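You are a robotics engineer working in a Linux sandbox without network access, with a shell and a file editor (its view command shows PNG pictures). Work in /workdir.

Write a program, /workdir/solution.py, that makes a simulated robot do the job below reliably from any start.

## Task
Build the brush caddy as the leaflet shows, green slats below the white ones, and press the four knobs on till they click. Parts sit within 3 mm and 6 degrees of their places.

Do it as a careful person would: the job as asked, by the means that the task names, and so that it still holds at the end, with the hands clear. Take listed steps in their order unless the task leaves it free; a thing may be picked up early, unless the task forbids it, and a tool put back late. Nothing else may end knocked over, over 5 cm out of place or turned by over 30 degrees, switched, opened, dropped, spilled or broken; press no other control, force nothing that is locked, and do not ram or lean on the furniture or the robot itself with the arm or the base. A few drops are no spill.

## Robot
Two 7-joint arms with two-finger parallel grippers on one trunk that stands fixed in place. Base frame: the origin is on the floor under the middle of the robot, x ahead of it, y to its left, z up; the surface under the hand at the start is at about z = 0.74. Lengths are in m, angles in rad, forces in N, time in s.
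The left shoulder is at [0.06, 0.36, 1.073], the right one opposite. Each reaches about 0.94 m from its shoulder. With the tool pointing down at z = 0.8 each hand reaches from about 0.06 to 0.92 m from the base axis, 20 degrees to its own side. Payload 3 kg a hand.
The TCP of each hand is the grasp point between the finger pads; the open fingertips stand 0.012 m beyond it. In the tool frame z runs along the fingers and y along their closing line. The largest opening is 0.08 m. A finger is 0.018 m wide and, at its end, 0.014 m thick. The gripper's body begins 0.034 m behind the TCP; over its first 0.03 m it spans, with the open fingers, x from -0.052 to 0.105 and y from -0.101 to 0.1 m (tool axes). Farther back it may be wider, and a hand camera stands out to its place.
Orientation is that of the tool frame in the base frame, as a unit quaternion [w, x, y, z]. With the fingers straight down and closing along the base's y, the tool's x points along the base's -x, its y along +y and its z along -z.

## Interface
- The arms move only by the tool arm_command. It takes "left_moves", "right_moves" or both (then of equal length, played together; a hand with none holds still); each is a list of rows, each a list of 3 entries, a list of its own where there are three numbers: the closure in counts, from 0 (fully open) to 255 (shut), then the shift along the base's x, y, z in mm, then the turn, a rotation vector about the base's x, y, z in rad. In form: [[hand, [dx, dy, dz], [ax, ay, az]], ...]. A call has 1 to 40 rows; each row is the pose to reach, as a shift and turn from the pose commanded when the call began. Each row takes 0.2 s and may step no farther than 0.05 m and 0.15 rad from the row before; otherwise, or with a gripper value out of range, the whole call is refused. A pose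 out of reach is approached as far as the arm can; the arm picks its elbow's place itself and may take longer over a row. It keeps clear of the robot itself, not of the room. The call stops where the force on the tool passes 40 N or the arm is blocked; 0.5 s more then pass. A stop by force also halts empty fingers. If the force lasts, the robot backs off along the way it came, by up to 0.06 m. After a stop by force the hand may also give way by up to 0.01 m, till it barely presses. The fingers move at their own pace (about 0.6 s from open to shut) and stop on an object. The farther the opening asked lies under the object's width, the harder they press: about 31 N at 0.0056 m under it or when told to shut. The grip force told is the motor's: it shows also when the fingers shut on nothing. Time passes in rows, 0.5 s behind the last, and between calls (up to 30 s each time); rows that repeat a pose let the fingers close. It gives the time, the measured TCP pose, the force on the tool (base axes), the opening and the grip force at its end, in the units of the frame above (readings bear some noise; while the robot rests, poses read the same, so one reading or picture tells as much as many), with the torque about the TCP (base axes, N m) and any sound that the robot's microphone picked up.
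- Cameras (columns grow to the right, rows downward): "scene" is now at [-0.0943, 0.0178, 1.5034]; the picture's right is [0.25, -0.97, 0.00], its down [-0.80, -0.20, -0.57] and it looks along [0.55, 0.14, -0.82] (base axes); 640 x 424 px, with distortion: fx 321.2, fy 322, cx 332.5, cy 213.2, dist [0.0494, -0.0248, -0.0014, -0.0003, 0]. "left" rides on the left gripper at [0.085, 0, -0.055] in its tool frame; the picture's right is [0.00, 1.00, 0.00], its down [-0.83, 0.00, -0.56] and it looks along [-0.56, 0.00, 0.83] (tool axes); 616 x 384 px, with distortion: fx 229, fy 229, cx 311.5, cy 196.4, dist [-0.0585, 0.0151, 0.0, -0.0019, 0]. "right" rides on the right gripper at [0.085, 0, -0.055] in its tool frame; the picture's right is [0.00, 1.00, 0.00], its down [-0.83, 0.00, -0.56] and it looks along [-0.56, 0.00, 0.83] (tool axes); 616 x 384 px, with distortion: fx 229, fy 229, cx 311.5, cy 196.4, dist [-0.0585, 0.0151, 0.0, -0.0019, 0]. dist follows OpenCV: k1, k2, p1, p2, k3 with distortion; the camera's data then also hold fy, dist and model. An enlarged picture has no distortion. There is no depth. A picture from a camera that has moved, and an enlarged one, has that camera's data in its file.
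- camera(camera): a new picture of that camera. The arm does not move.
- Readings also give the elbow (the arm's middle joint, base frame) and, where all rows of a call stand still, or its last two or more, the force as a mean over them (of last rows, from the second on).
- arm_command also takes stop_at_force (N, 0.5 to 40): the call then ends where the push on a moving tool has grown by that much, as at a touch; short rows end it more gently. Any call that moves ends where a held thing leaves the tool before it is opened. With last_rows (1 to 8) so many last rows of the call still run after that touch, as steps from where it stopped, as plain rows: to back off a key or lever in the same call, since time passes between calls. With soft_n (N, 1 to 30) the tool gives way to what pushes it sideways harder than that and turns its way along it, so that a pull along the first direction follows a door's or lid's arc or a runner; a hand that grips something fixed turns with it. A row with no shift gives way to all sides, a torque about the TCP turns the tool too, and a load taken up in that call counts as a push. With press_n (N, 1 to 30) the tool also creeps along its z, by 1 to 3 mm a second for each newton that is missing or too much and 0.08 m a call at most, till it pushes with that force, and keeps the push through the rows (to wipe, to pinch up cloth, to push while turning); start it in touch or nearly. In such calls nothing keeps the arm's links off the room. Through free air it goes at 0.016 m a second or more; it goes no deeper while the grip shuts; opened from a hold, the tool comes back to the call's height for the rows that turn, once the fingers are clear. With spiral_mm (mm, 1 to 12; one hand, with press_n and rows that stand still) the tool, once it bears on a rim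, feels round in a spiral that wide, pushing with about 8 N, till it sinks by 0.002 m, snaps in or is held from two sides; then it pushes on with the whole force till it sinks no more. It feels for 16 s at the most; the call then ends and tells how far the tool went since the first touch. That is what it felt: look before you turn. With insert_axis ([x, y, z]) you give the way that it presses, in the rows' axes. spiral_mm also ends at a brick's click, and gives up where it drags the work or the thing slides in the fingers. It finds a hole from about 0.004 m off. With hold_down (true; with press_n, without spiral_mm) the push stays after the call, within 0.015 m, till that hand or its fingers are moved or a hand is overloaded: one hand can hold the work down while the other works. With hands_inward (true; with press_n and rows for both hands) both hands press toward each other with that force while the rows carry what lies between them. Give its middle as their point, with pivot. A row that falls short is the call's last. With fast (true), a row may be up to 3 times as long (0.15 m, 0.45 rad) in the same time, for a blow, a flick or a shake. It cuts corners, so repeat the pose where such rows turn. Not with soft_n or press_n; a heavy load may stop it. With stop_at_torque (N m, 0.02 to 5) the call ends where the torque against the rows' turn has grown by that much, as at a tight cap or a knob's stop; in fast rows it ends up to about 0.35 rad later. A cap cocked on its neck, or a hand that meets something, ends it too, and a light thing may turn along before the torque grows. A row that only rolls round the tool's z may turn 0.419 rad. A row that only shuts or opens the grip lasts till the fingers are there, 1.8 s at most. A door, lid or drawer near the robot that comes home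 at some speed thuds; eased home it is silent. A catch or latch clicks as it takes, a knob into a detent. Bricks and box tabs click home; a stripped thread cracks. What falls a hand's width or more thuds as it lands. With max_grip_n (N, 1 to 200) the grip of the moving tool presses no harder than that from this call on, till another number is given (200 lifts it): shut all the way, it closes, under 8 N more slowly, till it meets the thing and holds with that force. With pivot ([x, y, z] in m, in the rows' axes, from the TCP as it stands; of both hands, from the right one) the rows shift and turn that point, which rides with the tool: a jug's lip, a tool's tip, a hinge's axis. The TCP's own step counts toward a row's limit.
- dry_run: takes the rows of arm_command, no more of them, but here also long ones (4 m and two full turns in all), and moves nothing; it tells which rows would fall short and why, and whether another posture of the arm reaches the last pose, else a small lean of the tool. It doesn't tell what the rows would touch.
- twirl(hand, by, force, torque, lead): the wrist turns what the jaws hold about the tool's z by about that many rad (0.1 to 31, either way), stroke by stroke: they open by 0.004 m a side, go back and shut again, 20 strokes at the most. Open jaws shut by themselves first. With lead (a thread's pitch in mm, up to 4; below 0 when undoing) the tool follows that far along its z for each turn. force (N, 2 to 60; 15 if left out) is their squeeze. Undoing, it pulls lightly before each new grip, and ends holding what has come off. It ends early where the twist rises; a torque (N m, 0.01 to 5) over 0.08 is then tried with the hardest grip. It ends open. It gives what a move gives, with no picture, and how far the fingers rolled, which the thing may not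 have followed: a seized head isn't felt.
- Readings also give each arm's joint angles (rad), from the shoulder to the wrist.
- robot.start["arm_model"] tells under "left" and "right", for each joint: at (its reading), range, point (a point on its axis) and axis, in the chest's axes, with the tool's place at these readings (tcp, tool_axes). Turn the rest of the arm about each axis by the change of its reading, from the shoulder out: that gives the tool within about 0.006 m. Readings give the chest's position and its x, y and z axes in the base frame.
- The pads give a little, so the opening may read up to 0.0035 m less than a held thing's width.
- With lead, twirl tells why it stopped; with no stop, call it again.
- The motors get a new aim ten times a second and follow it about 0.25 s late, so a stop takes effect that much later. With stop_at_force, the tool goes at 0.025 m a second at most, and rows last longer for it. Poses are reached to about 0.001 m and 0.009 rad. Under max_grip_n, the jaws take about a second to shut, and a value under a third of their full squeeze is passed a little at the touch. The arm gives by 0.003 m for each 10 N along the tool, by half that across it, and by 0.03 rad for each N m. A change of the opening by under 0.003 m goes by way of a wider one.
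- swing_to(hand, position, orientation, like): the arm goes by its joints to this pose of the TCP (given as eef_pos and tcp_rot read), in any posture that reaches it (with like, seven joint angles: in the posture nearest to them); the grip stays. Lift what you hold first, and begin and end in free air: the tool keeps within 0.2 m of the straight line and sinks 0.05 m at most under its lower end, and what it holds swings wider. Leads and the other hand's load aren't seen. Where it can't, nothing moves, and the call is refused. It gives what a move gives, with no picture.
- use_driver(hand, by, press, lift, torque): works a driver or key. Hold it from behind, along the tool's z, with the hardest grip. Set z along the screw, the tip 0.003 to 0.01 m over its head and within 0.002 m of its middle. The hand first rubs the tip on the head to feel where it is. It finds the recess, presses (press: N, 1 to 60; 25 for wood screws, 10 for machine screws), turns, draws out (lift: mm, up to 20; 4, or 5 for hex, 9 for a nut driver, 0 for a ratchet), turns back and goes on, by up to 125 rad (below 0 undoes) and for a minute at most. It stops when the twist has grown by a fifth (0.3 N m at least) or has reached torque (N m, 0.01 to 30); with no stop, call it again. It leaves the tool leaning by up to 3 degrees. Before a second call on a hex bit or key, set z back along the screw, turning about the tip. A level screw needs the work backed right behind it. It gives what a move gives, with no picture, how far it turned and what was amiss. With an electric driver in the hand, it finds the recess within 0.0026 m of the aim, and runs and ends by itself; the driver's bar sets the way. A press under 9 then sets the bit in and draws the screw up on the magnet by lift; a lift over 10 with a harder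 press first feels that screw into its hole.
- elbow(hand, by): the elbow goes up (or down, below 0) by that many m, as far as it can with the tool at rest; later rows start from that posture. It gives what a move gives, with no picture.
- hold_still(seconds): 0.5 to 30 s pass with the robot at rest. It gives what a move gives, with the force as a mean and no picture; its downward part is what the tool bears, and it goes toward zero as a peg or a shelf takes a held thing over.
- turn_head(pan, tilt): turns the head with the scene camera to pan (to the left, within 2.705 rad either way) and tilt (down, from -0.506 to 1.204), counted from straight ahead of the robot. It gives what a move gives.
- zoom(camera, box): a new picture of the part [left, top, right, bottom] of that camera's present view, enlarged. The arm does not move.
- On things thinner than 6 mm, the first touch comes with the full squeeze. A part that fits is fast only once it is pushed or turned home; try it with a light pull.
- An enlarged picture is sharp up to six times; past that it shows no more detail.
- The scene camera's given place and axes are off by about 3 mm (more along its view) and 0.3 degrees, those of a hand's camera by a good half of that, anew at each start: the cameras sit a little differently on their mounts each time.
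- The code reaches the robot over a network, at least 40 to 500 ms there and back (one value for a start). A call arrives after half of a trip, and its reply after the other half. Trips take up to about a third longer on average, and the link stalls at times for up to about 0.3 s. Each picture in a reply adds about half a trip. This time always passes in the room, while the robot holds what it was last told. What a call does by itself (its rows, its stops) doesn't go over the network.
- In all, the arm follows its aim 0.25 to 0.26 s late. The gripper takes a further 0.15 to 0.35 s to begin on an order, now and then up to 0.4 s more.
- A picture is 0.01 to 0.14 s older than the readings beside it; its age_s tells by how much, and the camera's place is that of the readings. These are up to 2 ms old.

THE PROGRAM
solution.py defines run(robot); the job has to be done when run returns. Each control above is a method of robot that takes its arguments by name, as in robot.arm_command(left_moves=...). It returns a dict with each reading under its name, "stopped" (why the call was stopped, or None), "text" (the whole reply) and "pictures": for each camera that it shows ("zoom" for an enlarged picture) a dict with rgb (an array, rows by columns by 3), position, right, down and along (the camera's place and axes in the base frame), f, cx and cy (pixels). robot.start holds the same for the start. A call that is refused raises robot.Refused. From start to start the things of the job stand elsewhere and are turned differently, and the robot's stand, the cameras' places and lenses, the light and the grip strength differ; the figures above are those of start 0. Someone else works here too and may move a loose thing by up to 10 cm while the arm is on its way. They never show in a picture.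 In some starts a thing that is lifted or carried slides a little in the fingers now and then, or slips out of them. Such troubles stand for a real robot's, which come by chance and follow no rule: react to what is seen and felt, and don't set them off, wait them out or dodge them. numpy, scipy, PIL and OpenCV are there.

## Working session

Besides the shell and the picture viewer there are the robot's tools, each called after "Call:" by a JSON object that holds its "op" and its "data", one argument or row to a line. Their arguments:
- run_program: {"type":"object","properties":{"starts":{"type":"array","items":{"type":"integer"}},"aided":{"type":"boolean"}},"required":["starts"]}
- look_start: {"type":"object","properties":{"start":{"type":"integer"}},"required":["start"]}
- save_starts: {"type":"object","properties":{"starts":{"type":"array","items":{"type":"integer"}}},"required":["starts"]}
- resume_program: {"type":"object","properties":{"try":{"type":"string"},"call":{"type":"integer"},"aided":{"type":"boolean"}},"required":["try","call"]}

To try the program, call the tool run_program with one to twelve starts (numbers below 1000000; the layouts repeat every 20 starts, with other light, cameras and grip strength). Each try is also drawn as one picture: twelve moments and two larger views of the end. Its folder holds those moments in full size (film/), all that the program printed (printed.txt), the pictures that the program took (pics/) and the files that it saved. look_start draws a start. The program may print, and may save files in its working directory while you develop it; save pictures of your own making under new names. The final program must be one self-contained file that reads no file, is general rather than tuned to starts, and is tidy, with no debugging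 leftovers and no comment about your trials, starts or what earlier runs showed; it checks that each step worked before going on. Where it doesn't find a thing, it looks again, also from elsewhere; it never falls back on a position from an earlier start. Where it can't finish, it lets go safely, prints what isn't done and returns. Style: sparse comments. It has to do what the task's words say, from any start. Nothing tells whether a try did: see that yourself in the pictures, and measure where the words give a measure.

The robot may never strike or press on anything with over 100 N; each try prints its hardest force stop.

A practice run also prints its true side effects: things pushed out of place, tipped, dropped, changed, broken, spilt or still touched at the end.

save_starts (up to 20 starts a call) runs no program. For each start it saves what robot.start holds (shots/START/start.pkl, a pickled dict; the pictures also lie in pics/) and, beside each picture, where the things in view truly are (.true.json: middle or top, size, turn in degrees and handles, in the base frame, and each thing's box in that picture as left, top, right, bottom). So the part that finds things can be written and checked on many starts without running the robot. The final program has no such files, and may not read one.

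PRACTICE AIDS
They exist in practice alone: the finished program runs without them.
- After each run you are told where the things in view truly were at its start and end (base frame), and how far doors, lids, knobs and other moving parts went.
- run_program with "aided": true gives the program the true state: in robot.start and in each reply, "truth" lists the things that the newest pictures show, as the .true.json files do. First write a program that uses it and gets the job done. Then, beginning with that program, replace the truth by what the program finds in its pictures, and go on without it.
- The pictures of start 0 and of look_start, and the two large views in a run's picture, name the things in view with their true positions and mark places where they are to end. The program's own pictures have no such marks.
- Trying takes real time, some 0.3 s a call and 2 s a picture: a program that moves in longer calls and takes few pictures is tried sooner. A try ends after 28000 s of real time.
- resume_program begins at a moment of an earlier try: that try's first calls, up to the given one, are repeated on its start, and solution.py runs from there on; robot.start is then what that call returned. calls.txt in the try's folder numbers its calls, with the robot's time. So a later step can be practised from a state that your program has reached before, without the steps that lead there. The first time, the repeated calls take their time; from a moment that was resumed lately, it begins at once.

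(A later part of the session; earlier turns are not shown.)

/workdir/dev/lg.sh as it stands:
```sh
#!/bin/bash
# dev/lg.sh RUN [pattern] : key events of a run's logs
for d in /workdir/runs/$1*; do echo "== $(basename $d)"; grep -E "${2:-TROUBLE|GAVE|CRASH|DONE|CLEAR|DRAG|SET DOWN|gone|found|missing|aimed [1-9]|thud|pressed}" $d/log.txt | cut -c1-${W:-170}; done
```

Call:
{"op": "run_program", "data": {
  "starts": [129,130,131,132,133,134,135,136,137,138]
}}

```text
start 129: the program ran to its end; ended at 1380 s after 727 calls; force stops 0; side effects: none; picture: runs/027_start129/film.png
truly, at the start (base frame, m): caddy floor middle [0.468, -0.025, 0.799], turned 0.0 degrees; grooved post middle [0.278, -0.373, 0.782], turned 12.0 degrees; grooved post middle [0.228, -0.075, 0.782], turned 91.0 degrees; grooved post middle [0.496, -0.428, 0.782], turned 87.0 degrees; grooved post middle [0.504, -0.249, 0.782], turned -67.0 degrees; long slat middle [0.35, 0.292, 0.765], turned -90.0 degrees; long slat middle [0.26, 0.344, 0.746], turned 40.0 degrees; long slat middle [0.488, 0.292, 0.765], turned -90.0 degrees; long slat middle [0.495, 0.128, 0.746], turned -25.0 degrees; short slat middle [0.268, -0.169, 0.746], turned 103.0 degrees; short slat middle [0.313, -0.441, 0.746], turned 166.0 degrees; short slat middle [0.577, -0.173, 0.746], turned 102.0 degrees; short slat middle [0.419, -0.348, 0.746], turned 6.0 degrees; handle board middle [0.567, 0.311, 0.821], turned -81.0 degrees; top rail middle [0.248, 0.179, 0.746], turned -8.0 degrees; top rail middle [0.316, -0.025, 0.746], turned 8.0 degrees
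truly, at the end (base frame, m): caddy floor middle [0.472, -0.026, 0.799], turned -1.0 degrees; grooved post middle [0.38, 0.033, 0.794], turned -91.0 degrees; grooved post middle [0.565, 0.03, 0.794], turned 180.0 degrees; grooved post middle [0.563, -0.086, 0.794], turned 87.0 degrees; grooved post middle [0.379, -0.083, 0.794], turned -2.0 degrees; long slat middle [0.471, -0.084, 0.773], turned -1.0 degrees; long slat middle [0.473, 0.031, 0.773], turned -1.0 degrees; long slat middle [0.473, 0.032, 0.815], turned 179.0 degrees; long slat middle [0.471, -0.085, 0.815], turned -1.0 degrees; short slat middle [0.38, -0.025, 0.773], turned -91.0 degrees; short slat middle [0.564, -0.029, 0.773], turned 89.0 degrees; short slat middle [0.38, -0.025, 0.815], turned 89.0 degrees; short slat middle [0.564, -0.027, 0.815], turned -91.0 degrees; handle board middle [0.471, -0.027, 0.818], turned -1.0 degrees; top rail middle [0.379, -0.025, 0.843], turned 179.0 degrees; top rail middle [0.563, -0.028, 0.843], turned -1.0 degrees

start 130: the program ran to its end; ended at 1199 s after 674 calls; force stops 0; side effects: none; picture: runs/027_start130/film.png
truly, at the start (base frame, m): caddy floor middle [0.518, -0.065, 0.799], turned -99.0 degrees; grooved post middle [0.491, -0.552, 0.782], turned 75.0 degrees; grooved post middle [0.431, -0.414, 0.782], turned 28.0 degrees; grooved post middle [0.363, -0.198, 0.782], turned 3.0 degrees; grooved post middle [0.681, -0.197, 0.782], turned -42.0 degrees; long slat middle [0.445, 0.159, 0.765], turned -90.0 degrees; long slat middle [0.537, 0.16, 0.765], turned -90.0 degrees; long slat middle [0.583, 0.16, 0.765], turned -90.0 degrees; long slat middle [0.362, 0.21, 0.746], turned -119.0 degrees; short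 slat middle [0.404, -0.333, 0.746], turned -10.0 degrees; short slat middle [0.373, -0.099, 0.746], turned 110.0 degrees; short slat middle [0.582, -0.33, 0.746], turned -180.0 degrees; short slat middle [0.689, -0.344, 0.746], turned -90.0 degrees; handle board middle [0.65, 0.248, 0.821], turned -95.0 degrees; top rail middle [0.375, 0.042, 0.746], turned 0.0 degrees; top rail middle [0.665, -0.007, 0.746], turned -162.0 degrees
truly, at the end (base frame, m): caddy floor middle [0.524, -0.065, 0.799], turned -100.0 degrees; grooved post middle [0.483, 0.035, 0.794], turned -100.0 degrees; grooved post middle [0.45, -0.146, 0.794], turned -10.0 degrees; grooved post middle [0.565, -0.166, 0.794], turned 80.0 degrees; grooved post middle [0.597, 0.015, 0.794], turned 170.0 degrees; long slat middle [0.466, -0.055, 0.773], turned -100.0 degrees; long slat middle [0.581, -0.076, 0.773], turned -100.0 degrees; long slat middle [0.581, -0.076, 0.815], turned -100.0 degrees; long slat middle [0.467, -0.055, 0.815], turned 80.0 degrees; short slat middle [0.54, 0.025, 0.773], turned 170.0 degrees; short slat middle [0.508, -0.156, 0.773], turned -10.0 degrees; short slat middle [0.54, 0.025, 0.815], turned -9.0 degrees; short slat middle [0.507, -0.156, 0.815], turned -11.0 degrees; handle board middle [0.524, -0.065, 0.818], turned 80.0 degrees; top rail middle [0.508, -0.156, 0.843], turned -100.0 degrees; top rail middle [0.54, 0.025, 0.843], turned 80.0 degrees

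start 131: the program ran to its end; ended at 1743 s after 787 calls; force stops 0; side effects: none; picture: runs/027_start131/film.png
truly, at the start (base frame, m): caddy floor middle [0.55, 0.05, 0.799], turned -90.0 degrees; grooved post middle [0.662, -0.034, 0.782], turned -89.0 degrees; grooved post middle [0.408, -0.278, 0.782], turned 63.0 degrees; grooved post middle [0.342, -0.311, 0.782], turned 145.0 degrees; grooved post middle [0.729, -0.28, 0.782], turned 109.0 degrees; long slat middle [0.379, 0.339, 0.746], turned 46.0 degrees; long slat middle [0.538, 0.304, 0.765], turned -87.0 degrees; long slat middle [0.695, 0.088, 0.746], turned 97.0 degrees; long slat middle [0.492, 0.302, 0.765], turned -87.0 degrees; short slat middle [0.358, -0.147, 0.746], turned 48.0 degrees; short slat middle [0.534, -0.163, 0.765], turned -87.0 degrees; short slat middle [0.598, -0.381, 0.746], turned 38.0 degrees; short slat middle [0.432, 0.133, 0.746], turned -62.0 degrees; handle board middle [0.661, 0.346, 0.821], turned -86.0 degrees; top rail middle [0.359, 0.142, 0.746], turned 176.0 degrees; top rail middle [0.39, -0.02, 0.746], turned 70.0 degrees
truly, at the end (base frame, m): caddy floor middle [0.553, 0.049, 0.799], turned -90.0 degrees; grooved post middle [0.495, 0.141, 0.794], turned -90.0 degrees; grooved post middle [0.611, -0.043, 0.794], turned 90.0 degrees; grooved post middle [0.612, 0.14, 0.794], turned 180.0 degrees; grooved post middle [0.495, -0.043, 0.794], turned -1.0 degrees; long slat middle [0.611, 0.049, 0.773], turned 90.0 degrees; long slat middle [0.495, 0.049, 0.773], turned -90.0 degrees; long slat middle [0.611, 0.049, 0.815], turned 90.0 degrees; long slat middle [0.495, 0.049, 0.815], turned -90.0 degrees; short slat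 middle [0.552, -0.043, 0.773], turned 180.0 degrees; short slat middle [0.553, 0.141, 0.773], turned 180.0 degrees; short slat middle [0.553, 0.141, 0.815], turned 180.0 degrees; short slat middle [0.553, -0.044, 0.815], turned 0.0 degrees; handle board middle [0.552, 0.049, 0.818], turned 90.0 degrees; top rail middle [0.554, 0.141, 0.843], turned -90.0 degrees; top rail middle [0.553, -0.043, 0.843], turned 89.0 degrees

start 132: the program ran to its end; ended at 1831 s after 884 calls; force stops 0; side effects: none; picture: runs/027_start132/film.png
truly, at the start (base frame, m): caddy floor middle [0.546, 0.096, 0.799], turned -89.0 degrees; grooved post middle [0.669, 0.011, 0.782], turned 48.0 degrees; grooved post middle [0.55, -0.217, 0.782], turned 46.0 degrees; grooved post middle [0.705, -0.073, 0.782], turned 90.0 degrees; grooved post middle [0.725, -0.136, 0.782], turned 135.0 degrees; long slat middle [0.443, 0.337, 0.765], turned -75.0 degrees; long slat middle [0.354, 0.284, 0.746], turned -74.0 degrees; long slat middle [0.67, 0.158, 0.746], turned -95.0 degrees; long slat middle [0.487, 0.349, 0.765], turned -75.0 degrees; short slat middle [0.322, -0.307, 0.746], turned -66.0 degrees; short slat middle [0.378, 0.137, 0.746], turned -95.0 degrees; short slat middle [0.37, -0.196, 0.746], turned -169.0 degrees; short slat middle [0.43, -0.331, 0.746], turned -112.0 degrees; handle board middle [0.654, 0.374, 0.821], turned -83.0 degrees; top rail middle [0.368, -0.011, 0.746], turned 162.0 degrees; top rail middle [0.44, 0.099, 0.746], turned 1.0 degrees
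truly, at the end (base frame, m): caddy floor middle [0.547, 0.099, 0.799], turned -91.0 degrees; grooved post middle [0.604, 0.006, 0.794], turned 89.0 degrees; grooved post middle [0.49, 0.192, 0.794], turned -90.0 degrees; grooved post middle [0.488, 0.008, 0.794], turned -1.0 degrees; grooved post middle [0.606, 0.19, 0.794], turned 179.0 degrees; long slat middle [0.489, 0.1, 0.773], turned -91.0 degrees; long slat middle [0.606, 0.099, 0.815], turned 89.0 degrees; long slat middle [0.49, 0.1, 0.815], turned -91.0 degrees; short slat middle [0.548, 0.191, 0.773], turned 179.0 degrees; short slat middle [0.546, 0.007, 0.773], turned 179.0 degrees; short slat middle [0.546, 0.008, 0.815], turned 179.0 degrees; short slat middle [0.549, 0.191, 0.815], turned -1.0 degrees; handle board middle [0.547, 0.099, 0.818], turned -91.0 degrees; top rail middle [0.548, 0.191, 0.843], turned -91.0 degrees; top rail middle [0.546, 0.008, 0.843], turned -91.0 degrees; ball knob middle [0.488, 0.008, 0.859], turned 167.0 degrees

start 133: the program ran to its end; ended at 1243 s after 701 calls; force stops 0; side effects: none; picture: runs/027_start133/film.png
truly, at the start (base frame, m): caddy floor middle [0.479, 0.152, 0.799], turned 11.0 degrees; grooved post middle [0.535, 0.009, 0.782], turned 134.0 degrees; grooved post middle [0.322, -0.263, 0.782], turned 130.0 degrees; grooved post middle [0.393, -0.283, 0.782], turned -87.0 degrees; grooved post middle [0.628, -0.3, 0.782], turned -69.0 degrees; long slat middle [0.397, 0.377, 0.765], turned -71.0 degrees; long slat middle [0.484, 0.407, 0.765], turned -71.0 degrees; long slat middle [0.528, 0.422, 0.765], turned -71.0 degrees; long slat middle [0.441, 0.392, 0.765], turned -71.0 degrees; short slat middle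 [0.356, -0.39, 0.746], turned -72.0 degrees; short slat middle [0.419, -0.2, 0.746], turned -165.0 degrees; short slat middle [0.275, 0.06, 0.746], turned -91.0 degrees; short slat middle [0.648, -0.033, 0.746], turned 64.0 degrees; handle board middle [0.653, 0.247, 0.821], turned -91.0 degrees; top rail middle [0.314, 0.301, 0.746], turned 173.0 degrees; top rail middle [0.325, 0.008, 0.746], turned 0.0 degrees
truly, at the end (base frame, m): caddy floor middle [0.481, 0.15, 0.799], turned 11.0 degrees; grooved post middle [0.582, 0.11, 0.794], turned 101.0 degrees; grooved post middle [0.561, 0.224, 0.794], turned -169.0 degrees; grooved post middle [0.38, 0.19, 0.794], turned -79.0 degrees; grooved post middle [0.402, 0.076, 0.794], turned 10.0 degrees; long slat middle [0.47, 0.207, 0.773], turned 11.0 degrees; long slat middle [0.492, 0.092, 0.773], turned 11.0 degrees; long slat middle [0.492, 0.093, 0.815], turned 11.0 degrees; long slat middle [0.471, 0.207, 0.815], turned 11.0 degrees; short slat middle [0.571, 0.167, 0.773], turned 101.0 degrees; short slat middle [0.391, 0.133, 0.773], turned -80.0 degrees; short slat middle [0.571, 0.167, 0.815], turned 101.0 degrees; short slat middle [0.391, 0.134, 0.815], turned -80.0 degrees; handle board middle [0.482, 0.15, 0.818], turned -169.0 degrees; top rail middle [0.391, 0.133, 0.843], turned -170.0 degrees; top rail middle [0.571, 0.166, 0.843], turned -169.0 degrees

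start 134: the program ran to its end; ended at 1083 s after 620 calls; force stops 0; side effects: none; picture: runs/027_start134/film.png
truly, at the start (base frame, m): caddy floor middle [0.573, 0.06, 0.799], turned -117.0 degrees; grooved post middle [0.417, 0.011, 0.782], turned -178.0 degrees; grooved post middle [0.727, -0.412, 0.782], turned -103.0 degrees; grooved post middle [0.588, -0.311, 0.782], turned -43.0 degrees; grooved post middle [0.35, -0.241, 0.782], turned -179.0 degrees; long slat middle [0.407, 0.293, 0.765], turned -90.0 degrees; long slat middle [0.499, 0.294, 0.765], turned -90.0 degrees; long slat middle [0.545, 0.294, 0.765], turned -90.0 degrees; long slat middle [0.326, 0.191, 0.746], turned 100.0 degrees; short slat middle [0.399, -0.139, 0.765], turned -96.0 degrees; short slat middle [0.45, -0.249, 0.746], turned -16.0 degrees; short slat middle [0.73, -0.294, 0.746], turned -67.0 degrees; short slat middle [0.338, -0.354, 0.746], turned 135.0 degrees; handle board middle [0.686, 0.305, 0.821], turned -84.0 degrees; top rail middle [0.268, 0.236, 0.746], turned 179.0 degrees; top rail middle [0.318, 0.013, 0.746], turned -11.0 degrees
truly, at the end (base frame, m): caddy floor middle [0.572, 0.059, 0.799], turned -116.0 degrees; grooved post middle [0.479, 0.002, 0.794], turned -27.0 degrees; grooved post middle [0.584, -0.049, 0.794], turned 64.0 degrees; grooved post middle [0.666, 0.116, 0.794], turned 153.0 degrees; grooved post middle [0.561, 0.168, 0.794], turned -116.0 degrees; long slat middle [0.52, 0.085, 0.773], turned -116.0 degrees; long slat middle [0.625, 0.033, 0.773], turned 64.0 degrees; long slat middle [0.624, 0.033, 0.815], turned 64.0 degrees; long slat middle [0.521, 0.085, 0.815], turned -117.0 degrees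; short slat middle [0.532, -0.024, 0.773], turned 153.0 degrees; short slat middle [0.613, 0.141, 0.773], turned -27.0 degrees; short slat middle [0.613, 0.142, 0.815], turned -26.0 degrees; short slat middle [0.532, -0.024, 0.815], turned -26.0 degrees; handle board middle [0.573, 0.058, 0.818], turned 64.0 degrees; top rail middle [0.613, 0.141, 0.843], turned -116.0 degrees; top rail middle [0.531, -0.024, 0.843], turned -117.0 degrees

start 135: the program ran to its end; ended at 1633 s after 865 calls; force stops 0; side effects: none; picture: runs/027_start135/film.png
truly, at the start (base frame, m): caddy floor middle [0.561, 0.122, 0.799], turned -96.0 degrees; grooved post middle [0.573, -0.261, 0.782], turned 62.0 degrees; grooved post middle [0.772, -0.302, 0.782], turned 59.0 degrees; grooved post middle [0.581, -0.196, 0.782], turned 50.0 degrees; grooved post middle [0.756, -0.239, 0.782], turned -30.0 degrees; long slat middle [0.46, 0.381, 0.765], turned -88.0 degrees; long slat middle [0.364, 0.302, 0.746], turned 97.0 degrees; long slat middle [0.724, 0.16, 0.746], turned -94.0 degrees; long slat middle [0.506, 0.383, 0.765], turned -88.0 degrees; short slat middle [0.436, -0.018, 0.746], turned -84.0 degrees; short slat middle [0.416, -0.355, 0.746], turned 26.0 degrees; short slat middle [0.662, -0.124, 0.746], turned -105.0 degrees; short slat middle [0.487, -0.105, 0.765], turned -90.0 degrees; handle board middle [0.673, 0.358, 0.821], turned -97.0 degrees; top rail middle [0.368, 0.021, 0.746], turned 174.0 degrees; top rail middle [0.433, -0.201, 0.746], turned 99.0 degrees
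truly, at the end (base frame, m): caddy floor middle [0.564, 0.123, 0.799], turned -96.0 degrees; grooved post middle [0.516, 0.22, 0.794], turned -95.0 degrees; grooved post middle [0.497, 0.037, 0.794], turned -5.0 degrees; grooved post middle [0.631, 0.208, 0.794], turned 174.0 degrees; grooved post middle [0.613, 0.025, 0.794], turned 84.0 degrees; long slat middle [0.622, 0.117, 0.773], turned 84.0 degrees; long slat middle [0.506, 0.129, 0.773], turned -95.0 degrees; long slat middle [0.507, 0.128, 0.815], turned 84.0 degrees; long slat middle [0.622, 0.117, 0.815], turned 84.0 degrees; short slat middle [0.555, 0.031, 0.773], turned 174.0 degrees; short slat middle [0.573, 0.214, 0.773], turned 174.0 degrees; short slat middle [0.573, 0.215, 0.815], turned -6.0 degrees; short slat middle [0.554, 0.031, 0.815], turned -6.0 degrees; handle board middle [0.565, 0.123, 0.818], turned 84.0 degrees; top rail middle [0.556, 0.031, 0.843], turned -96.0 degrees; top rail middle [0.574, 0.214, 0.843], turned 84.0 degrees

start 136: the program ran to its end; ended at 1492 s after 732 calls; force stops 0; side effects: none; picture: runs/027_start136/film.png
truly, at the start (base frame, m): caddy floor middle [0.55, 0.0, 0.799], turned -90.0 degrees; grooved post middle [0.705, -0.254, 0.782], turned -30.0 degrees; grooved post middle [0.354, -0.349, 0.782], turned -140.0 degrees; grooved post middle [0.406, -0.287, 0.782], turned 88.0 degrees; grooved post middle [0.659, -0.327, 0.782], turned 145.0 degrees; long slat middle [0.382, 0.296, 0.761], turned -133.0 degrees; long slat middle [0.768, 0.244, 0.746], turned 91.0 degrees; long slat middle [0.579, 0.25, 0.765], turned -90.0 degrees; long slat middle [0.487, 0.25, 0.765], turned -90.0 degrees; short slat middle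 [0.54, -0.286, 0.746], turned -166.0 degrees; short slat middle [0.704, 0.092, 0.746], turned -96.0 degrees; short slat middle [0.654, -0.43, 0.746], turned -50.0 degrees; short slat middle [0.695, -0.089, 0.746], turned 127.0 degrees; handle board middle [0.645, 0.253, 0.821], turned -95.0 degrees; top rail middle [0.437, 0.108, 0.746], turned -5.0 degrees; top rail middle [0.366, -0.143, 0.746], turned -21.0 degrees
truly, at the end (base frame, m): caddy floor middle [0.55, 0.0, 0.799], turned -90.0 degrees; grooved post middle [0.492, -0.092, 0.794], turned 0.0 degrees; grooved post middle [0.607, 0.093, 0.794], turned -180.0 degrees; grooved post middle [0.608, -0.092, 0.794], turned 91.0 degrees; grooved post middle [0.491, 0.092, 0.794], turned -90.0 degrees; long slat middle [0.491, 0.0, 0.773], turned 90.0 degrees; long slat middle [0.608, 0.0, 0.773], turned 91.0 degrees; long slat middle [0.608, 0.0, 0.815], turned -90.0 degrees; long slat middle [0.491, -0.001, 0.815], turned -89.0 degrees; short slat middle [0.55, 0.092, 0.773], turned 1.0 degrees; short slat middle [0.551, -0.092, 0.773], turned -179.0 degrees; short slat middle [0.549, 0.092, 0.815], turned -179.0 degrees; short slat middle [0.551, -0.093, 0.815], turned 1.0 degrees; handle board middle [0.549, -0.001, 0.818], turned -89.0 degrees; top rail middle [0.55, -0.091, 0.843], turned -90.0 degrees; top rail middle [0.549, 0.092, 0.843], turned 90.0 degrees

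start 137: the program ran to its end; ended at 1471 s after 677 calls; force stops 0; side effects: none; picture: runs/027_start137/film.png
truly, at the start (base frame, m): caddy floor middle [0.502, 0.125, 0.799], turned -78.0 degrees; grooved post middle [0.321, -0.014, 0.782], turned 74.0 degrees; grooved post middle [0.3, -0.272, 0.782], turned 57.0 degrees; grooved post middle [0.527, -0.283, 0.782], turned -4.0 degrees; grooved post middle [0.486, -0.191, 0.782], turned 133.0 degrees; long slat middle [0.321, 0.226, 0.746], turned -91.0 degrees; long slat middle [0.43, 0.374, 0.765], turned -104.0 degrees; long slat middle [0.475, 0.363, 0.765], turned -104.0 degrees; long slat middle [0.385, 0.385, 0.765], turned -104.0 degrees; short slat middle [0.387, -0.255, 0.746], turned 123.0 degrees; short slat middle [0.608, -0.134, 0.746], turned 80.0 degrees; short slat middle [0.416, -0.032, 0.746], turned -1.0 degrees; short slat middle [0.256, -0.199, 0.746], turned 10.0 degrees; handle board middle [0.552, 0.365, 0.821], turned -94.0 degrees; top rail middle [0.268, 0.221, 0.746], turned -10.0 degrees; top rail middle [0.257, -0.009, 0.746], turned -180.0 degrees
truly, at the end (base frame, m): caddy floor middle [0.503, 0.122, 0.799], turned -79.0 degrees; grooved post middle [0.578, 0.043, 0.794], turned 100.0 degrees; grooved post middle [0.428, 0.2, 0.794], turned -79.0 degrees; grooved post middle [0.464, 0.02, 0.794], turned 11.0 degrees; long slat middle [0.446, 0.11, 0.773], turned 101.0 degrees; long slat middle [0.56, 0.134, 0.773], turned -79.0 degrees; long slat middle [0.56, 0.133, 0.815], turned -78.0 degrees; long slat middle [0.446, 0.11, 0.815], turned 101.0 degrees; short slat middle [0.485, 0.211, 0.773], turned 12.0 degrees; short slat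 middle [0.521, 0.032, 0.773], turned -169.0 degrees; short slat middle [0.521, 0.031, 0.815], turned 11.0 degrees; handle board middle [0.502, 0.122, 0.818], turned -79.0 degrees; top rail middle [0.521, 0.032, 0.843], turned 101.0 degrees; top rail middle [0.485, 0.211, 0.843], turned -78.0 degrees; ball knob middle [0.578, 0.043, 0.859], turned 134.0 degrees; ball knob middle [0.428, 0.2, 0.859], turned -29.0 degrees

start 138: the program ran to its end; ended at 1300 s after 732 calls; force stops 0; side effects: none; picture: runs/027_start138/film.png
truly, at the start (base frame, m): caddy floor middle [0.678, 0.051, 0.799], turned -125.0 degrees; grooved post middle [0.519, -0.072, 0.782], turned 72.0 degrees; grooved post middle [0.653, -0.295, 0.782], turned -119.0 degrees; grooved post middle [0.49, -0.445, 0.782], turned 52.0 degrees; grooved post middle [0.892, -0.267, 0.782], turned 58.0 degrees; long slat middle [0.508, 0.332, 0.765], turned -95.0 degrees; long slat middle [0.599, 0.325, 0.765], turned -95.0 degrees; long slat middle [0.645, 0.321, 0.765], turned -95.0 degrees; long slat middle [0.431, 0.354, 0.746], turned -111.0 degrees; short slat middle [0.466, -0.271, 0.746], turned -74.0 degrees; short slat middle [0.354, -0.163, 0.746], turned -79.0 degrees; short slat middle [0.699, -0.231, 0.746], turned -2.0 degrees; short slat middle [0.57, -0.315, 0.746], turned 99.0 degrees; handle board middle [0.718, 0.301, 0.821], turned -99.0 degrees; top rail middle [0.461, 0.107, 0.746], turned 122.0 degrees; top rail middle [0.436, -0.048, 0.746], turned 2.0 degrees
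truly, at the end (base frame, m): caddy floor middle [0.676, 0.044, 0.799], turned -125.0 degrees; grooved post middle [0.576, 0.002, 0.794], turned -35.0 degrees; grooved post middle [0.67, -0.064, 0.794], turned 55.0 degrees; grooved post middle [0.681, 0.153, 0.794], turned -125.0 degrees; grooved post middle [0.777, 0.087, 0.794], turned -125.0 degrees; long slat middle [0.724, 0.012, 0.773], turned 55.0 degrees; long slat middle [0.629, 0.078, 0.773], turned 55.0 degrees; long slat middle [0.628, 0.078, 0.815], turned -125.0 degrees; long slat middle [0.724, 0.012, 0.815], turned 55.0 degrees; short slat middle [0.623, -0.031, 0.773], turned 145.0 degrees; short slat middle [0.729, 0.121, 0.773], turned 145.0 degrees; short slat middle [0.623, -0.031, 0.815], turned 145.0 degrees; short slat middle [0.729, 0.12, 0.815], turned -35.0 degrees; handle board middle [0.676, 0.044, 0.818], turned -125.0 degrees; top rail middle [0.623, -0.03, 0.843], turned -125.0 degrees; top rail middle [0.728, 0.12, 0.843], turned 55.0 degrees
```

```bash
cd /workdir; W=135 dev/lg.sh 027 'TROUBLE|GAVE|CRASH|DONE|SHIFT|SHOVE|UNDO|adopted|SET DOWN|weighed|  found' | cut -c1-150; for d in runs/027_*; do echo -n "$(basename $d): $(grep -c snap $d/replies.txt) snaps $(grep -c thud $d/replies.txt) thuds; "; done
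```

```text
== 027_start129
  100.5 c51 p16 SHIFT knob [ 0.61 -0.02  0.75] 2.15
  122.4 c61 p18 SET DOWN knob [0.71 0.23 0.75]
 1376.1 c725 p154 DONE
== 027_start130
 1193.5 c672 p143 DONE
== 027_start131
  555.5 c243 p56 TROUBLE the green long slat slipped out of the left hand 
  621.3 c279 p67   found [array([0.39, 0.04, 0.9 ])] green long slat [0.44 0.   0.76] [0.02 1.   0.01] 0.69;
  621.3 c279 p67 SHIFT green long slat [0.44 0.   0.76] 2.19
  653.1 c292 p69   weighed [0.4 1.3 0.4 0.1]
 1736.8 c784 p169 DONE
== 027_start132
  191.6 c87 p24 TROUBLE the post slipped out of the left hand 
  255.5 c123 p35   found [array([ 0.71, -0.07,  0.81])] post [ 0.7  -0.07  0.78] [-0.  0.  1.] 0.85;
 1686.5 c806 p169 TROUBLE the knob does not go in 
 1690.9 c808 p169 SET DOWN knob [0.38 0.14 0.75]
 1821.5 c880 p186 DONE
== 027_start133
   97.8 c52 p16   found [] rack [0.46 0.4  0.75] [-0.  0.  1.] 0.55;
  922.0 c505 p110 TROUBLE the top rail slipped out of the left hand 
  973.0 c541 p121   found [array([0.28, 0.12, 0.93])] top rail [ 0.35 -0.02  0.75] [ 0. -0.  1.] 0.76;
 1239.2 c700 p153 DONE
== 027_start134
 1080.1 c619 p133 DONE
== 027_start135
  277.7 c134 p34 TROUBLE the post slipped out of the right hand 
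  334.7 c169 p45   found [array([ 0.57, -0.26,  0.81])] post [ 0.57 -0.26  0.78] [ 0.  0. -1.] 0.88;
  382.5 c191 p49 TROUBLE the post slipped out of the right hand 
  441.1 c229 p60   found [array([0.51, 0.22, 0.83])] post [0.51 0.22 0.79] [-0.   -0.01  1.  ] 0.75;
  441.1 c229 p60   adopted post
  610.6 c313 p76 TROUBLE the green short slat slipped out of the right hand 
  664.7 c348 p87   found [array([ 0.41, -0.24,  0.97])] green short slat [ 0.48 -0.29  0.75] [ 0.  1. -0.] 0.80;
 1108.2 c589 p137 TROUBLE the white long slat slipped out of the left hand 
 1166.7 c625 p148   found [array([0.73, 0.29, 0.87])] white long slat [0.8  0.33 0.75] [0. 1. 0.] 0.73;
 1629.2 c862 p195 DONE
== 027_start136
  801.6 c381 p86 TROUBLE the white short slat is not where it was 
  862.8 c416 p97   found [array([ 0.65, -0.43,  0.75])] white short slat [ 0.7  -0.5   0.75] [ 0.  1. -0.] 0.80;
 1487.7 c730 p163 DONE
== 027_start137
 1459.7 c674 p146 DONE
== 027_start138
  775.0 c420 p95 TROUBLE the white short slat is not where it was 
  826.9 c455 p106   found [array([ 0.55, -0.31,  0.75])] white short slat [ 0.5  -0.25  0.75] [ 0.  1. -0.] 0.76;
 1296.8 c731 p161 DONE
027_start129: 4 snaps 0 thuds; 027_start130: 4 snaps 0 thuds; 027_start131: 4 snaps 0 thuds; 027_start132: 4 snaps 0 thuds; 027_start133: 4 snaps 0 thuds; 027_start134: 4 snaps 0 thuds; 027_start135: 4 snaps 0 thuds; 027_start136: 4 snaps 0 thuds; 027_start137: 4 snaps 0 thuds; 027_start138: 4 snaps 0 thuds; 
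```

View /workdir/runs/027_start138/film.png

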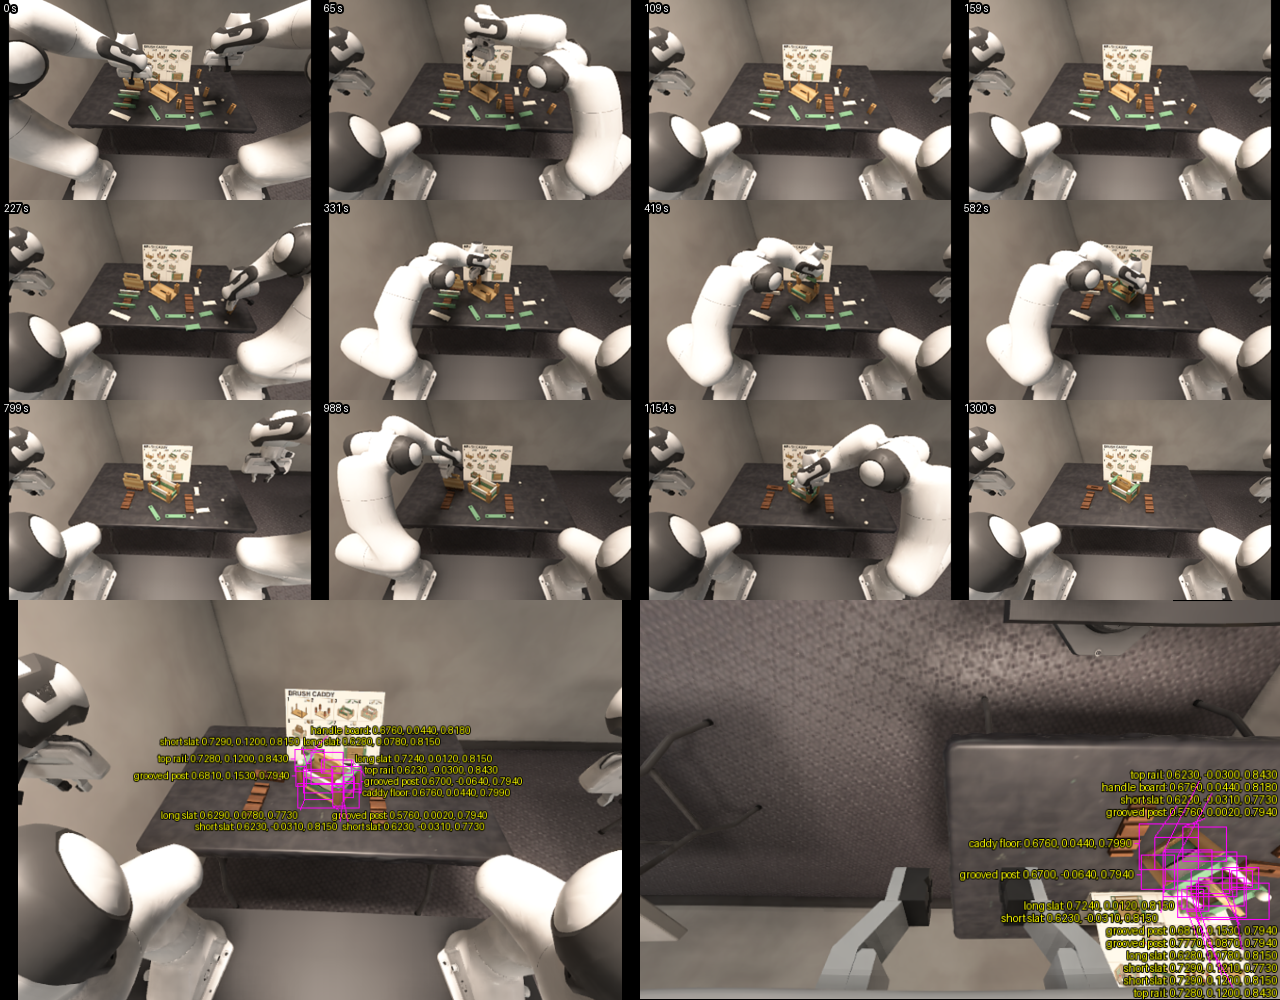

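```bash
cd /workdir; ls; ls runs | tail -12; grep -nE 'PLAN| ON|TROUBLE|found' runs/027_start138/log.txt | cut -c1-220 | head -70
```

```text
dev
mont.py
pics
runs
shots
solution.py
src
start0
026_start123
026_start128
027_start129
027_start130
027_start131
027_start132
027_start133
027_start134
027_start135
027_start136
027_start137
027_start138
11:   32.4 c26 p8 found 24 0.56
25:  102.0 c53 p16 PLAN post [ 0.65 -0.29  0.78] 0.44 ['r2']
30:  115.2 c58 p17 PLAN post [ 0.65 -0.29  0.78] 0.44 ['r7']
35:  124.4 c64 p19  ON (0.4, ['r0'], array([-92., -58.,  54.]))
46:  153.8 c78 p22 PLAN post [ 0.52 -0.07  0.78] 0.46 ['l17']
52:  165.9 c85 p23 PLAN post [ 0.52 -0.07  0.78] 0.44 ['l12']
56:  176.1 c91 p25  ON (0.4, ['l0'], array([-92.,  58.,  54.]))
71:  204.7 c106 p28 PLAN post [ 0.49 -0.44  0.78] 1.33 ['r11']
75:  216.1 c111 p29 PLAN post [ 0.49 -0.44  0.78] 1.96 ['r3']
80:  231.5 c119 p31  ON (1.0, ['r0'], array([92., 58., 54.]))
93:  261.9 c135 p34 PLAN post [ 0.89 -0.27  0.78] 11.46 ['r5', 'l72']
97:  269.0 c139 p35 PLAN post [ 0.89 -0.27  0.78] 11.46 ['r0', 'l67']
101:  278.6 c145 p37  ON (10.0, ['r0', 'l69'], array([ 92., -58.,  54.]))
111:  304.8 c161 p41  ON (0.4, ['l0'], array([ 92., -58.,  54.]))
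123:  336.4 c176 p44 PLAN green long slat [0.6  0.33 0.77] 2.16 ['l40']
130:  363.0 c187 p46  ON (0.2, ['l0'], array([ 0., 58., 33.]))
142:  391.1 c201 p49 PLAN green long slat [0.51 0.33 0.77] 2.55 ['l40']
149:  407.2 c211 p51  ON (0.1, ['l0'], array([  0., -58.,  33.]))
161:  436.7 c226 p54 PLAN green short slat [ 0.35 -0.16  0.75] 11.72 ['r510', 'l401']
169:  464.4 c238 p56  ON (9.5, ['r0', 'l405'], array([-92.,   0.,  33.]))
178:  488.9 c254 p60  ON (1.9, ['l0'], array([92.,  0., 33.]))
191:  515.9 c270 p63 PLAN green short slat [ 0.47 -0.27  0.75] 11.72 ['r254', 'l145']
198:  536.9 c281 p65  ON (9.6, ['r0', 'l147'], array([-92.,   0.,  33.]))
207:  559.7 c297 p69  ON (1.9, ['l0'], array([-92.,   0.,  33.]))
217:  585.1 c310 p72 PLAN white long slat [0.43 0.35 0.75] 8.49 ['l747', 'r467']
223:  606.7 c321 p74  ON (7.0, ['l0', 'r470'], array([  0., -58.,  75.]))
233:  634.1 c338 p78  ON (0.0, ['r0'], array([  0., -58.,  75.]))
257:  670.3 c360 p82  ON (0.4, ['r0'], array([  0., -58.,  75.]))
269:  695.0 c374 p85 PLAN white long slat [0.65 0.32 0.77] 13.66 ['l95', 'r24']
277:  715.6 c385 p87  ON (7.6, ['l0', 'r25'], array([ 0., 58., 75.]))
287:  741.9 c402 p91  ON (0.0, ['r0'], array([ 0., 58., 75.]))
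298:  762.4 c415 p94 PLAN white short slat [ 0.57 -0.32  0.75] 8.21 ['r459', 'l16']
302:  775.0 c420 p95 TROUBLE the white short slat is not where it was 
317:  826.9 c455 p106   found [array([ 0.55, -0.31,  0.75])] white short slat [ 0.5  -0.25  0.75] [ 0.  1. -0.] 0.76;
319:  826.9 c455 p106 PLAN white short slat [ 0.7  -0.23  0.75] 8.26 ['r252', 'l143']
325:  849.3 c463 p108  ON (7.8, ['r0', 'l145'], array([-92.,   0.,  75.]))
335:  873.0 c480 p112  ON (0.0, ['l0'], array([-92.,   0.,  75.]))
346:  897.6 c493 p115 PLAN white short slat [ 0.5  -0.25  0.75] 8.51 ['r253', 'l144']
355:  921.3 c505 p117  ON (7.2, ['r0', 'l140'], array([92.,  0., 75.]))
364:  946.2 c521 p121  ON (0.0, ['l0'], array([92.,  0., 75.]))
381:  973.9 c539 p124 PLAN handle board [0.72 0.3  0.82] 0.00 ['l12']
388:  990.2 c549 p126  ON (0.0, ['l0'], array([0., 0., 2.]))
405: 1027.9 c568 p131 PLAN top rail [0.46 0.11 0.75] 2.05 ['r412']
413: 1049.1 c580 p133  ON (0.0, ['r0'], array([-92.,   0., 103.]))
425: 1073.1 c594 p136 PLAN top rail [ 0.44 -0.05  0.75] 1.07 ['l411']
434: 1093.5 c606 p138  ON (0.0, ['l0'], array([ 92.,   0., 103.]))
446: 1121.2 c621 p141 PLAN knob [ 0.8  -0.27  0.75] 2.34 ['r3']
454: 1145.1 c633 p143  ON (1.3, ['r0'], array([-92.,  58., 118.]))
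468: 1166.2 c648 p146 PLAN knob [ 0.43 -0.16  0.75] 2.49 ['l3']
475: 1186.9 c659 p148  ON (1.4, ['l0'], array([ 92., -58., 118.]))
490: 1210.4 c675 p151 PLAN knob [ 0.6  -0.42  0.75] 2.84 ['r379']
497: 1231.4 c686 p153  ON (1.2, ['r0'], array([ 92.,  58., 118.]))
516: 1256.0 c704 p156 PLAN knob [ 0.39 -0.39  0.75] 3.97 ['r524']
522: 1273.9 c715 p158  ON (1.1, ['r0'], array([-92., -58., 118.]))
```

```bash
cd /workdir; cat src/20_models.py
```

```text
# ---------------------------------------------------------------- models (sizes in mm)

def mirror(axes, *spans):
    spans = [tuple(s) for s in spans]
    for axis in axes:
        k = "xyz".index(axis) * 2
        spans += [s[:k] + (-s[k + 1], -s[k]) + s[k + 2:] for s in spans]
    return spans


class Shape:
    """A union of boxes with sampled edges and faces. Fillers stand for rounded bits and carry no samples."""

    def __init__(self, name, solid, filler=(), hull=None, step=2.0, same=(), rests=(), cuts=(11,)):
        self.name = name
        self.solid = solid if isinstance(solid, Boxes) else Boxes.spans(*solid)
        self.body = Boxes.join([self.solid, Boxes.spans(*filler)])
        self.hull = self.section = Boxes.spans(*hull) if hull else self.body
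        self.same = np.array([np.eye(4), *same])
        self.tips = self.body.corners().reshape(-1, 3)
        self.middle = (self.tips.max(0) + self.tips.min(0)) / 2
        self.foot = np.array([0, 0, self.tips[:, 2].min()])
        self.radius = np.linalg.norm(self.tips - self.middle, axis=1).max()
        self.rests = [(self.resting(T), cut * MM) for T, cut in zip((np.eye(4), *rests), cuts)]
        self.sample(step * MM)

    def resting(self, T):
        return shifted(T, -Z * apply(T, self.tips)[:, 2].min())

    def sample(self, step):
        edges, faces = [], []
        eps = 0.05 * MM
        for T, half in zip(self.solid.frames, self.solid.half):
            axes, centre = T[:3, :3].T, T[:3, 3]

            def marks(k, pitch):
                n = max(1, round(2 * half[k] / pitch))
                return ((np.arange(n) + 0.5) / n * 2 - 1) * half[k]

            for k, su, sv in itertools.product(range(3), (-1, 1), (-1, 1)):
                u, v = (k + 1) % 3, (k + 2) % 3
                a, b = axes[u] * su, axes[v] * sv
                pitch = step * np.clip(np.sqrt(half[k] / (6 * step)), 0.6, 2.5)
                P = centre + a * half[u] + b * half[v] + marks(k, pitch)[:, None] * axes[k]
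                free = ~np.any([self.body.contain(P + eps * d) for d in (a + b, a - b, b - a)], 0)
                edges += [(p, axes[k], a, b) for p in P[free]]
            for k, s in itertools.product(range(3), (-1, 1)):
                u, v = (k + 1) % 3, (k + 2) % 3
                grid = np.array(list(itertools.product(marks(u, 3 * step), marks(v, 3 * step))))
                P = centre + s * half[k] * axes[k] + grid @ axes[[u, v]]
                area = 4 * half[u] * half[v] / len(P)
                faces += [(p, s * axes[k] * area) for p in P[~self.body.contain(P + eps * s * axes[k])]]
        self.edges, self.faces = np.array(edges), np.array(faces)

    def edges_from(self, eye):
        """Visible edge points with their direction and outward side, and which are on the outline."""
        P, D, A, B = self.edges.transpose(1, 0, 2)
        look = unit(eye - P)
        fa, fb = (A * look).sum(1), (B * look).sum(1)
        keep = (np.maximum(fa, fb) > 0.05) & (np.abs((D * look).sum(1)) < 0.97)
        keep[keep] = ~self.body.hide((P + 0.05 * MM * (A + B))[keep], eye)
        out = unit(np.cross(D, look))
        out *= np.sign((out * (A + B)).sum(1))[:, None]
        outline = np.minimum(fa, fb) < 0
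        outline[keep] &= ~self.body.hide((P + 1.5 * MM * out)[keep], eye, beyond=True)
        return P[keep], D[keep], out[keep], outline[keep]

    def faces_from(self, eye):
        """Visible surface points, their normals and the area that each stands for."""
        P, N = self.faces.transpose(1, 0, 2)
        area = (N * unit(eye - P)).sum(1)
        keep = area > 0
        keep[keep] = ~self.body.hide((P + 0.05 * MM * unit(N))[keep], eye)
        return P[keep], unit(N[keep]), area[keep]


def circle(radius, height, n=48):
    a = np.arange(n) * 2 * np.pi / n
    return np.column_stack([radius * np.cos(a), radius * np.sin(a), np.full(n, height)]) * MM


class Lathe(Shape):
    """A round, bulging part of rings (radius, height), with a bore in its underside."""

    def __init__(self, name, rings, bore):
        r, z = np.transpose(rings)
        core, full = ([(-w, w, -w, w, z[0], z[-1])] for w in (0.7 * r.max(), r.max()))
        super().__init__(name, core, hull=full, step=1.5, same=[turn(Z, a) for a in range(15, 360, 15)])
        self.rings, self.bore = np.concatenate([circle(*ring) for ring in rings]), circle(bore, z[0], 24)
        self.tips = self.rings[::6]

    def edges_from(self, eye):
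        look = unit(eye)
        u = unit(np.cross(look, [0.6, 0.5, 0.1]))
        flat = (self.rings - eye) @ np.column_stack([u, np.cross(look, u)]) / ((eye - self.rings) @ look)[:, None]
        loops = [self.rings[cv2.convexHull((flat / MM).astype(np.float32), returnPoints=False)[:, 0]]]
        loops += [self.bore] * int(unit(eye - self.foot)[2] < -0.3)
        parts = []
        for loop in loops:
            P, D = (loop + np.roll(loop, 1, 0)) / 2, unit(loop - np.roll(loop, 1, 0))
            out = unit(np.cross(D, eye - P))
            side = np.sign((out * (P - loop.mean(0))).sum(1, keepdims=True)) * (-1 if loop is self.bore else 1)
            parts.append((P, D, out * side, np.ones(len(P), bool)))
        return tuple(map(np.concatenate, zip(*parts)))


def slat(name, body, end):
    return Shape(name, [(-body, body, -6, 6, -17.4, 17.4), *mirror("x", (body, end, -3.1, 3.1, -19.4, 19.4))],
                 filler=mirror("xz", (body + 2, end - 2, -1.3, 1.3, 19.4, 21)),
                 hull=[(-body, body, -6, 6, -17.4, 17.4), *mirror("x", (body, end, -3.1, 3.1, -21, 21))],
                 same=FLIPS, rests=[turn(X, 90)], cuts=(33, 11))


FLIPS = [turn(X, 180), turn(Y, 180), turn(Z, 180)]
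PEG_X, PEG_Y, DECK, POST_TOP = 92, 58, 12, 97
FLOOR = Shape("floor", mirror("y", (-107, 107, 7, 73, 0, DECK)) + mirror("x", (31, 107, -7, 7, 0, DECK))
              + mirror("xy", (PEG_X - 5, PEG_X + 5, PEG_Y - 5, PEG_Y + 5, DECK, 107.5)),
              filler=mirror("xy", (PEG_X - 3, PEG_X + 3, PEG_Y - 3, PEG_Y + 3, 107.5, 118)),
              hull=[(-107, 107, -73, 73, 0, DECK)]
              + mirror("xy", (PEG_X - 5, PEG_X + 5, PEG_Y - 5, PEG_Y + 5, DECK, 118)),
              step=2.5, same=[turn(Z, 180)])
POST = Shape("post", [(*s, -42.5, 42.5) for s in (
    (-15, -5.8, -15, 15), (-5.8, 15, -15, -5.8), (-5.8, -3.7, 5.8, 15), (5.8, 15, -5.8, -3.7),
    (-3.7, 5.8, 5.8, 8), (5.8, 8, -3.7, 8), (3.7, 15, 8, 15), (8, 15, 3.7, 8))],
    hull=[(-15, 15, -15, 15, -42.5, 42.5)], same=[turn(unit(X + Y), 180)], rests=[turn(X, 90), turn(Y, 90)],
    cuts=(80, 28, 28))
LONG = slat("long slat", 76, 82.7)
SHORT = slat("short slat", 42, 48.6)
HANDLE = Shape("handle board", [(-84.5, 84.5, -6, 6, 12, 95), (-30, 30, -6, 6, 0, 12), (-65, 65, -6, 6, 95, 110.5),
                                (-40, 40, -6, 6, 135.5, 152), *mirror("x", (43, 65, -6, 6, 110.5, 127))],
               filler=mirror("x", (40, 62, -6, 6, 127, 146), (30, 43, -6, 6, 110.5, 135.5)),
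               hull=[(-84.5, 84.5, -6, 6, 12, 95), (-30, 30, -6, 6, 0, 12), (-65, 65, -6, 6, 95, 110.5),
                     (-62, 62, -6, 6, 135.5, 152), *mirror("x", (34, 65, -6, 6, 110.5, 135.5))],
               step=2.5, same=[turn(Z, 180)], rests=[turn(X, 90)], cuts=(80, 11))
RAIL = Shape("top rail", [(-52, 52, -15, 15, -6, 6), *mirror("x", (64, 73, -15, 15, -6, 6)),
                          *mirror("xy", (52, 64, 6, 15, -6, 6))],
             hull=[(-73, 73, -15, 15, -6, 6)], same=FLIPS, rests=[turn(X, 90)], cuts=(11, 28))
KNOB = Lathe("knob", [(9, -9), (12, -3), (12, 3), (9.7, 8), (6, 11)], 3.3)
RACK = Shape("rack", [(-88, 88, -29.5, 29.5, 0, 7), *mirror("x", (76, 88, -29.5, 29.5, 7, 19), (30, 62, -29.5, 29.5, 7, 19)),
                      (-16, 16, -29.5, 29.5, 7, 19)], step=3, same=[turn(Z, 180)])
RACK.section = Boxes.spans((-88, 88, -29.5, 29.5, 0, 19))
HOLDER = Shape("holder", [*mirror("y", (-69.5, 69.5, 7, 21.5, 0, 17)), *mirror("x", (31, 69.5, -7, 7, 0, 17))],
               step=3, same=[turn(Z, 180)])
LEAFLET = Shape("leaflet", Boxes.spans((0, 2, -211, 211, 0, 303)).at(turn(Y, 30)), step=6)
LEAFLET.section = Boxes.spans((5, 115, -211, 211, 0, 20))
LEAFLET.hull = Boxes.join([Boxes.spans((-2, 90, -211, 211, 0, 308)).at(turn(Y, 30)),
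                           Boxes.spans((90, 210, -211, 211, 0, 150))])

PARTS = [(POST, "wood", 4), (LONG, "green", 2), (SHORT, "green", 2), (LONG, "white", 2), (SHORT, "white", 2),
         (HANDLE, "wood", 1), (RAIL, "green", 2), (KNOB, "white", 4)]
SETTING = [(LEAFLET, "card", 1), (FLOOR, "wood", 1), (RACK, "wood", 2)]

BASES = Boxes.spans(*mirror("y", (-100, 135, 260, 460, 700, 900), (-50, 135, 240, 480, 900, 1150)))
WRIST = Boxes.spans((-21, 21, -102, 102, -52, -34), (-26, 26, -104, 104, -75, -52), (-32, 32, -104, 104, -110, -75),
                    (-52, -27, -17, 17, -80, -43), (-45, 45, -45, 45, -300, -108), (-43, 43, -95, 95, -152, -108))
LENS = Boxes.spans((74, 110, -14, 14, -82, -48), (28, 78, -6, 6, -98, -68))
CAMERA = frame([0.085, 0, -0.055], np.array([[0, 1, 0], [-0.8264, 0, -0.5631], [-0.5631, 0, 0.8264]]).T)


def fingers(opening):
    w = opening / 2 / MM
    return Boxes.spans(*mirror("y", (-9, 9, w, w + 14, -7, 9), (-7, 7, w, w + 14, 9, 12),
                               (-10, 10, w + 4, w + 20, -16, -7), (-10.5, 10.5, w + 10, w + 25, -34, -16)))


def gripper(opening):
    return Boxes.join([WRIST, LENS, fingers(opening)])


class Thing:
    fit = 1.0

    def __init__(self, shape, colour, T):
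        self.shape, self.colour, self.T = shape, colour, T

    def hull(self):
        return self.shape.hull.at(self.T)

    def centre(self):
        return apply(self.T, self.shape.middle[None])[0]

    def __str__(self):
        return f"{self.colour} {self.shape.name}" if self.shape in (LONG, SHORT) else self.shape.name


def hulls(things, without=()):
    return Boxes.join([t.hull() for t in things if t not in without])
```

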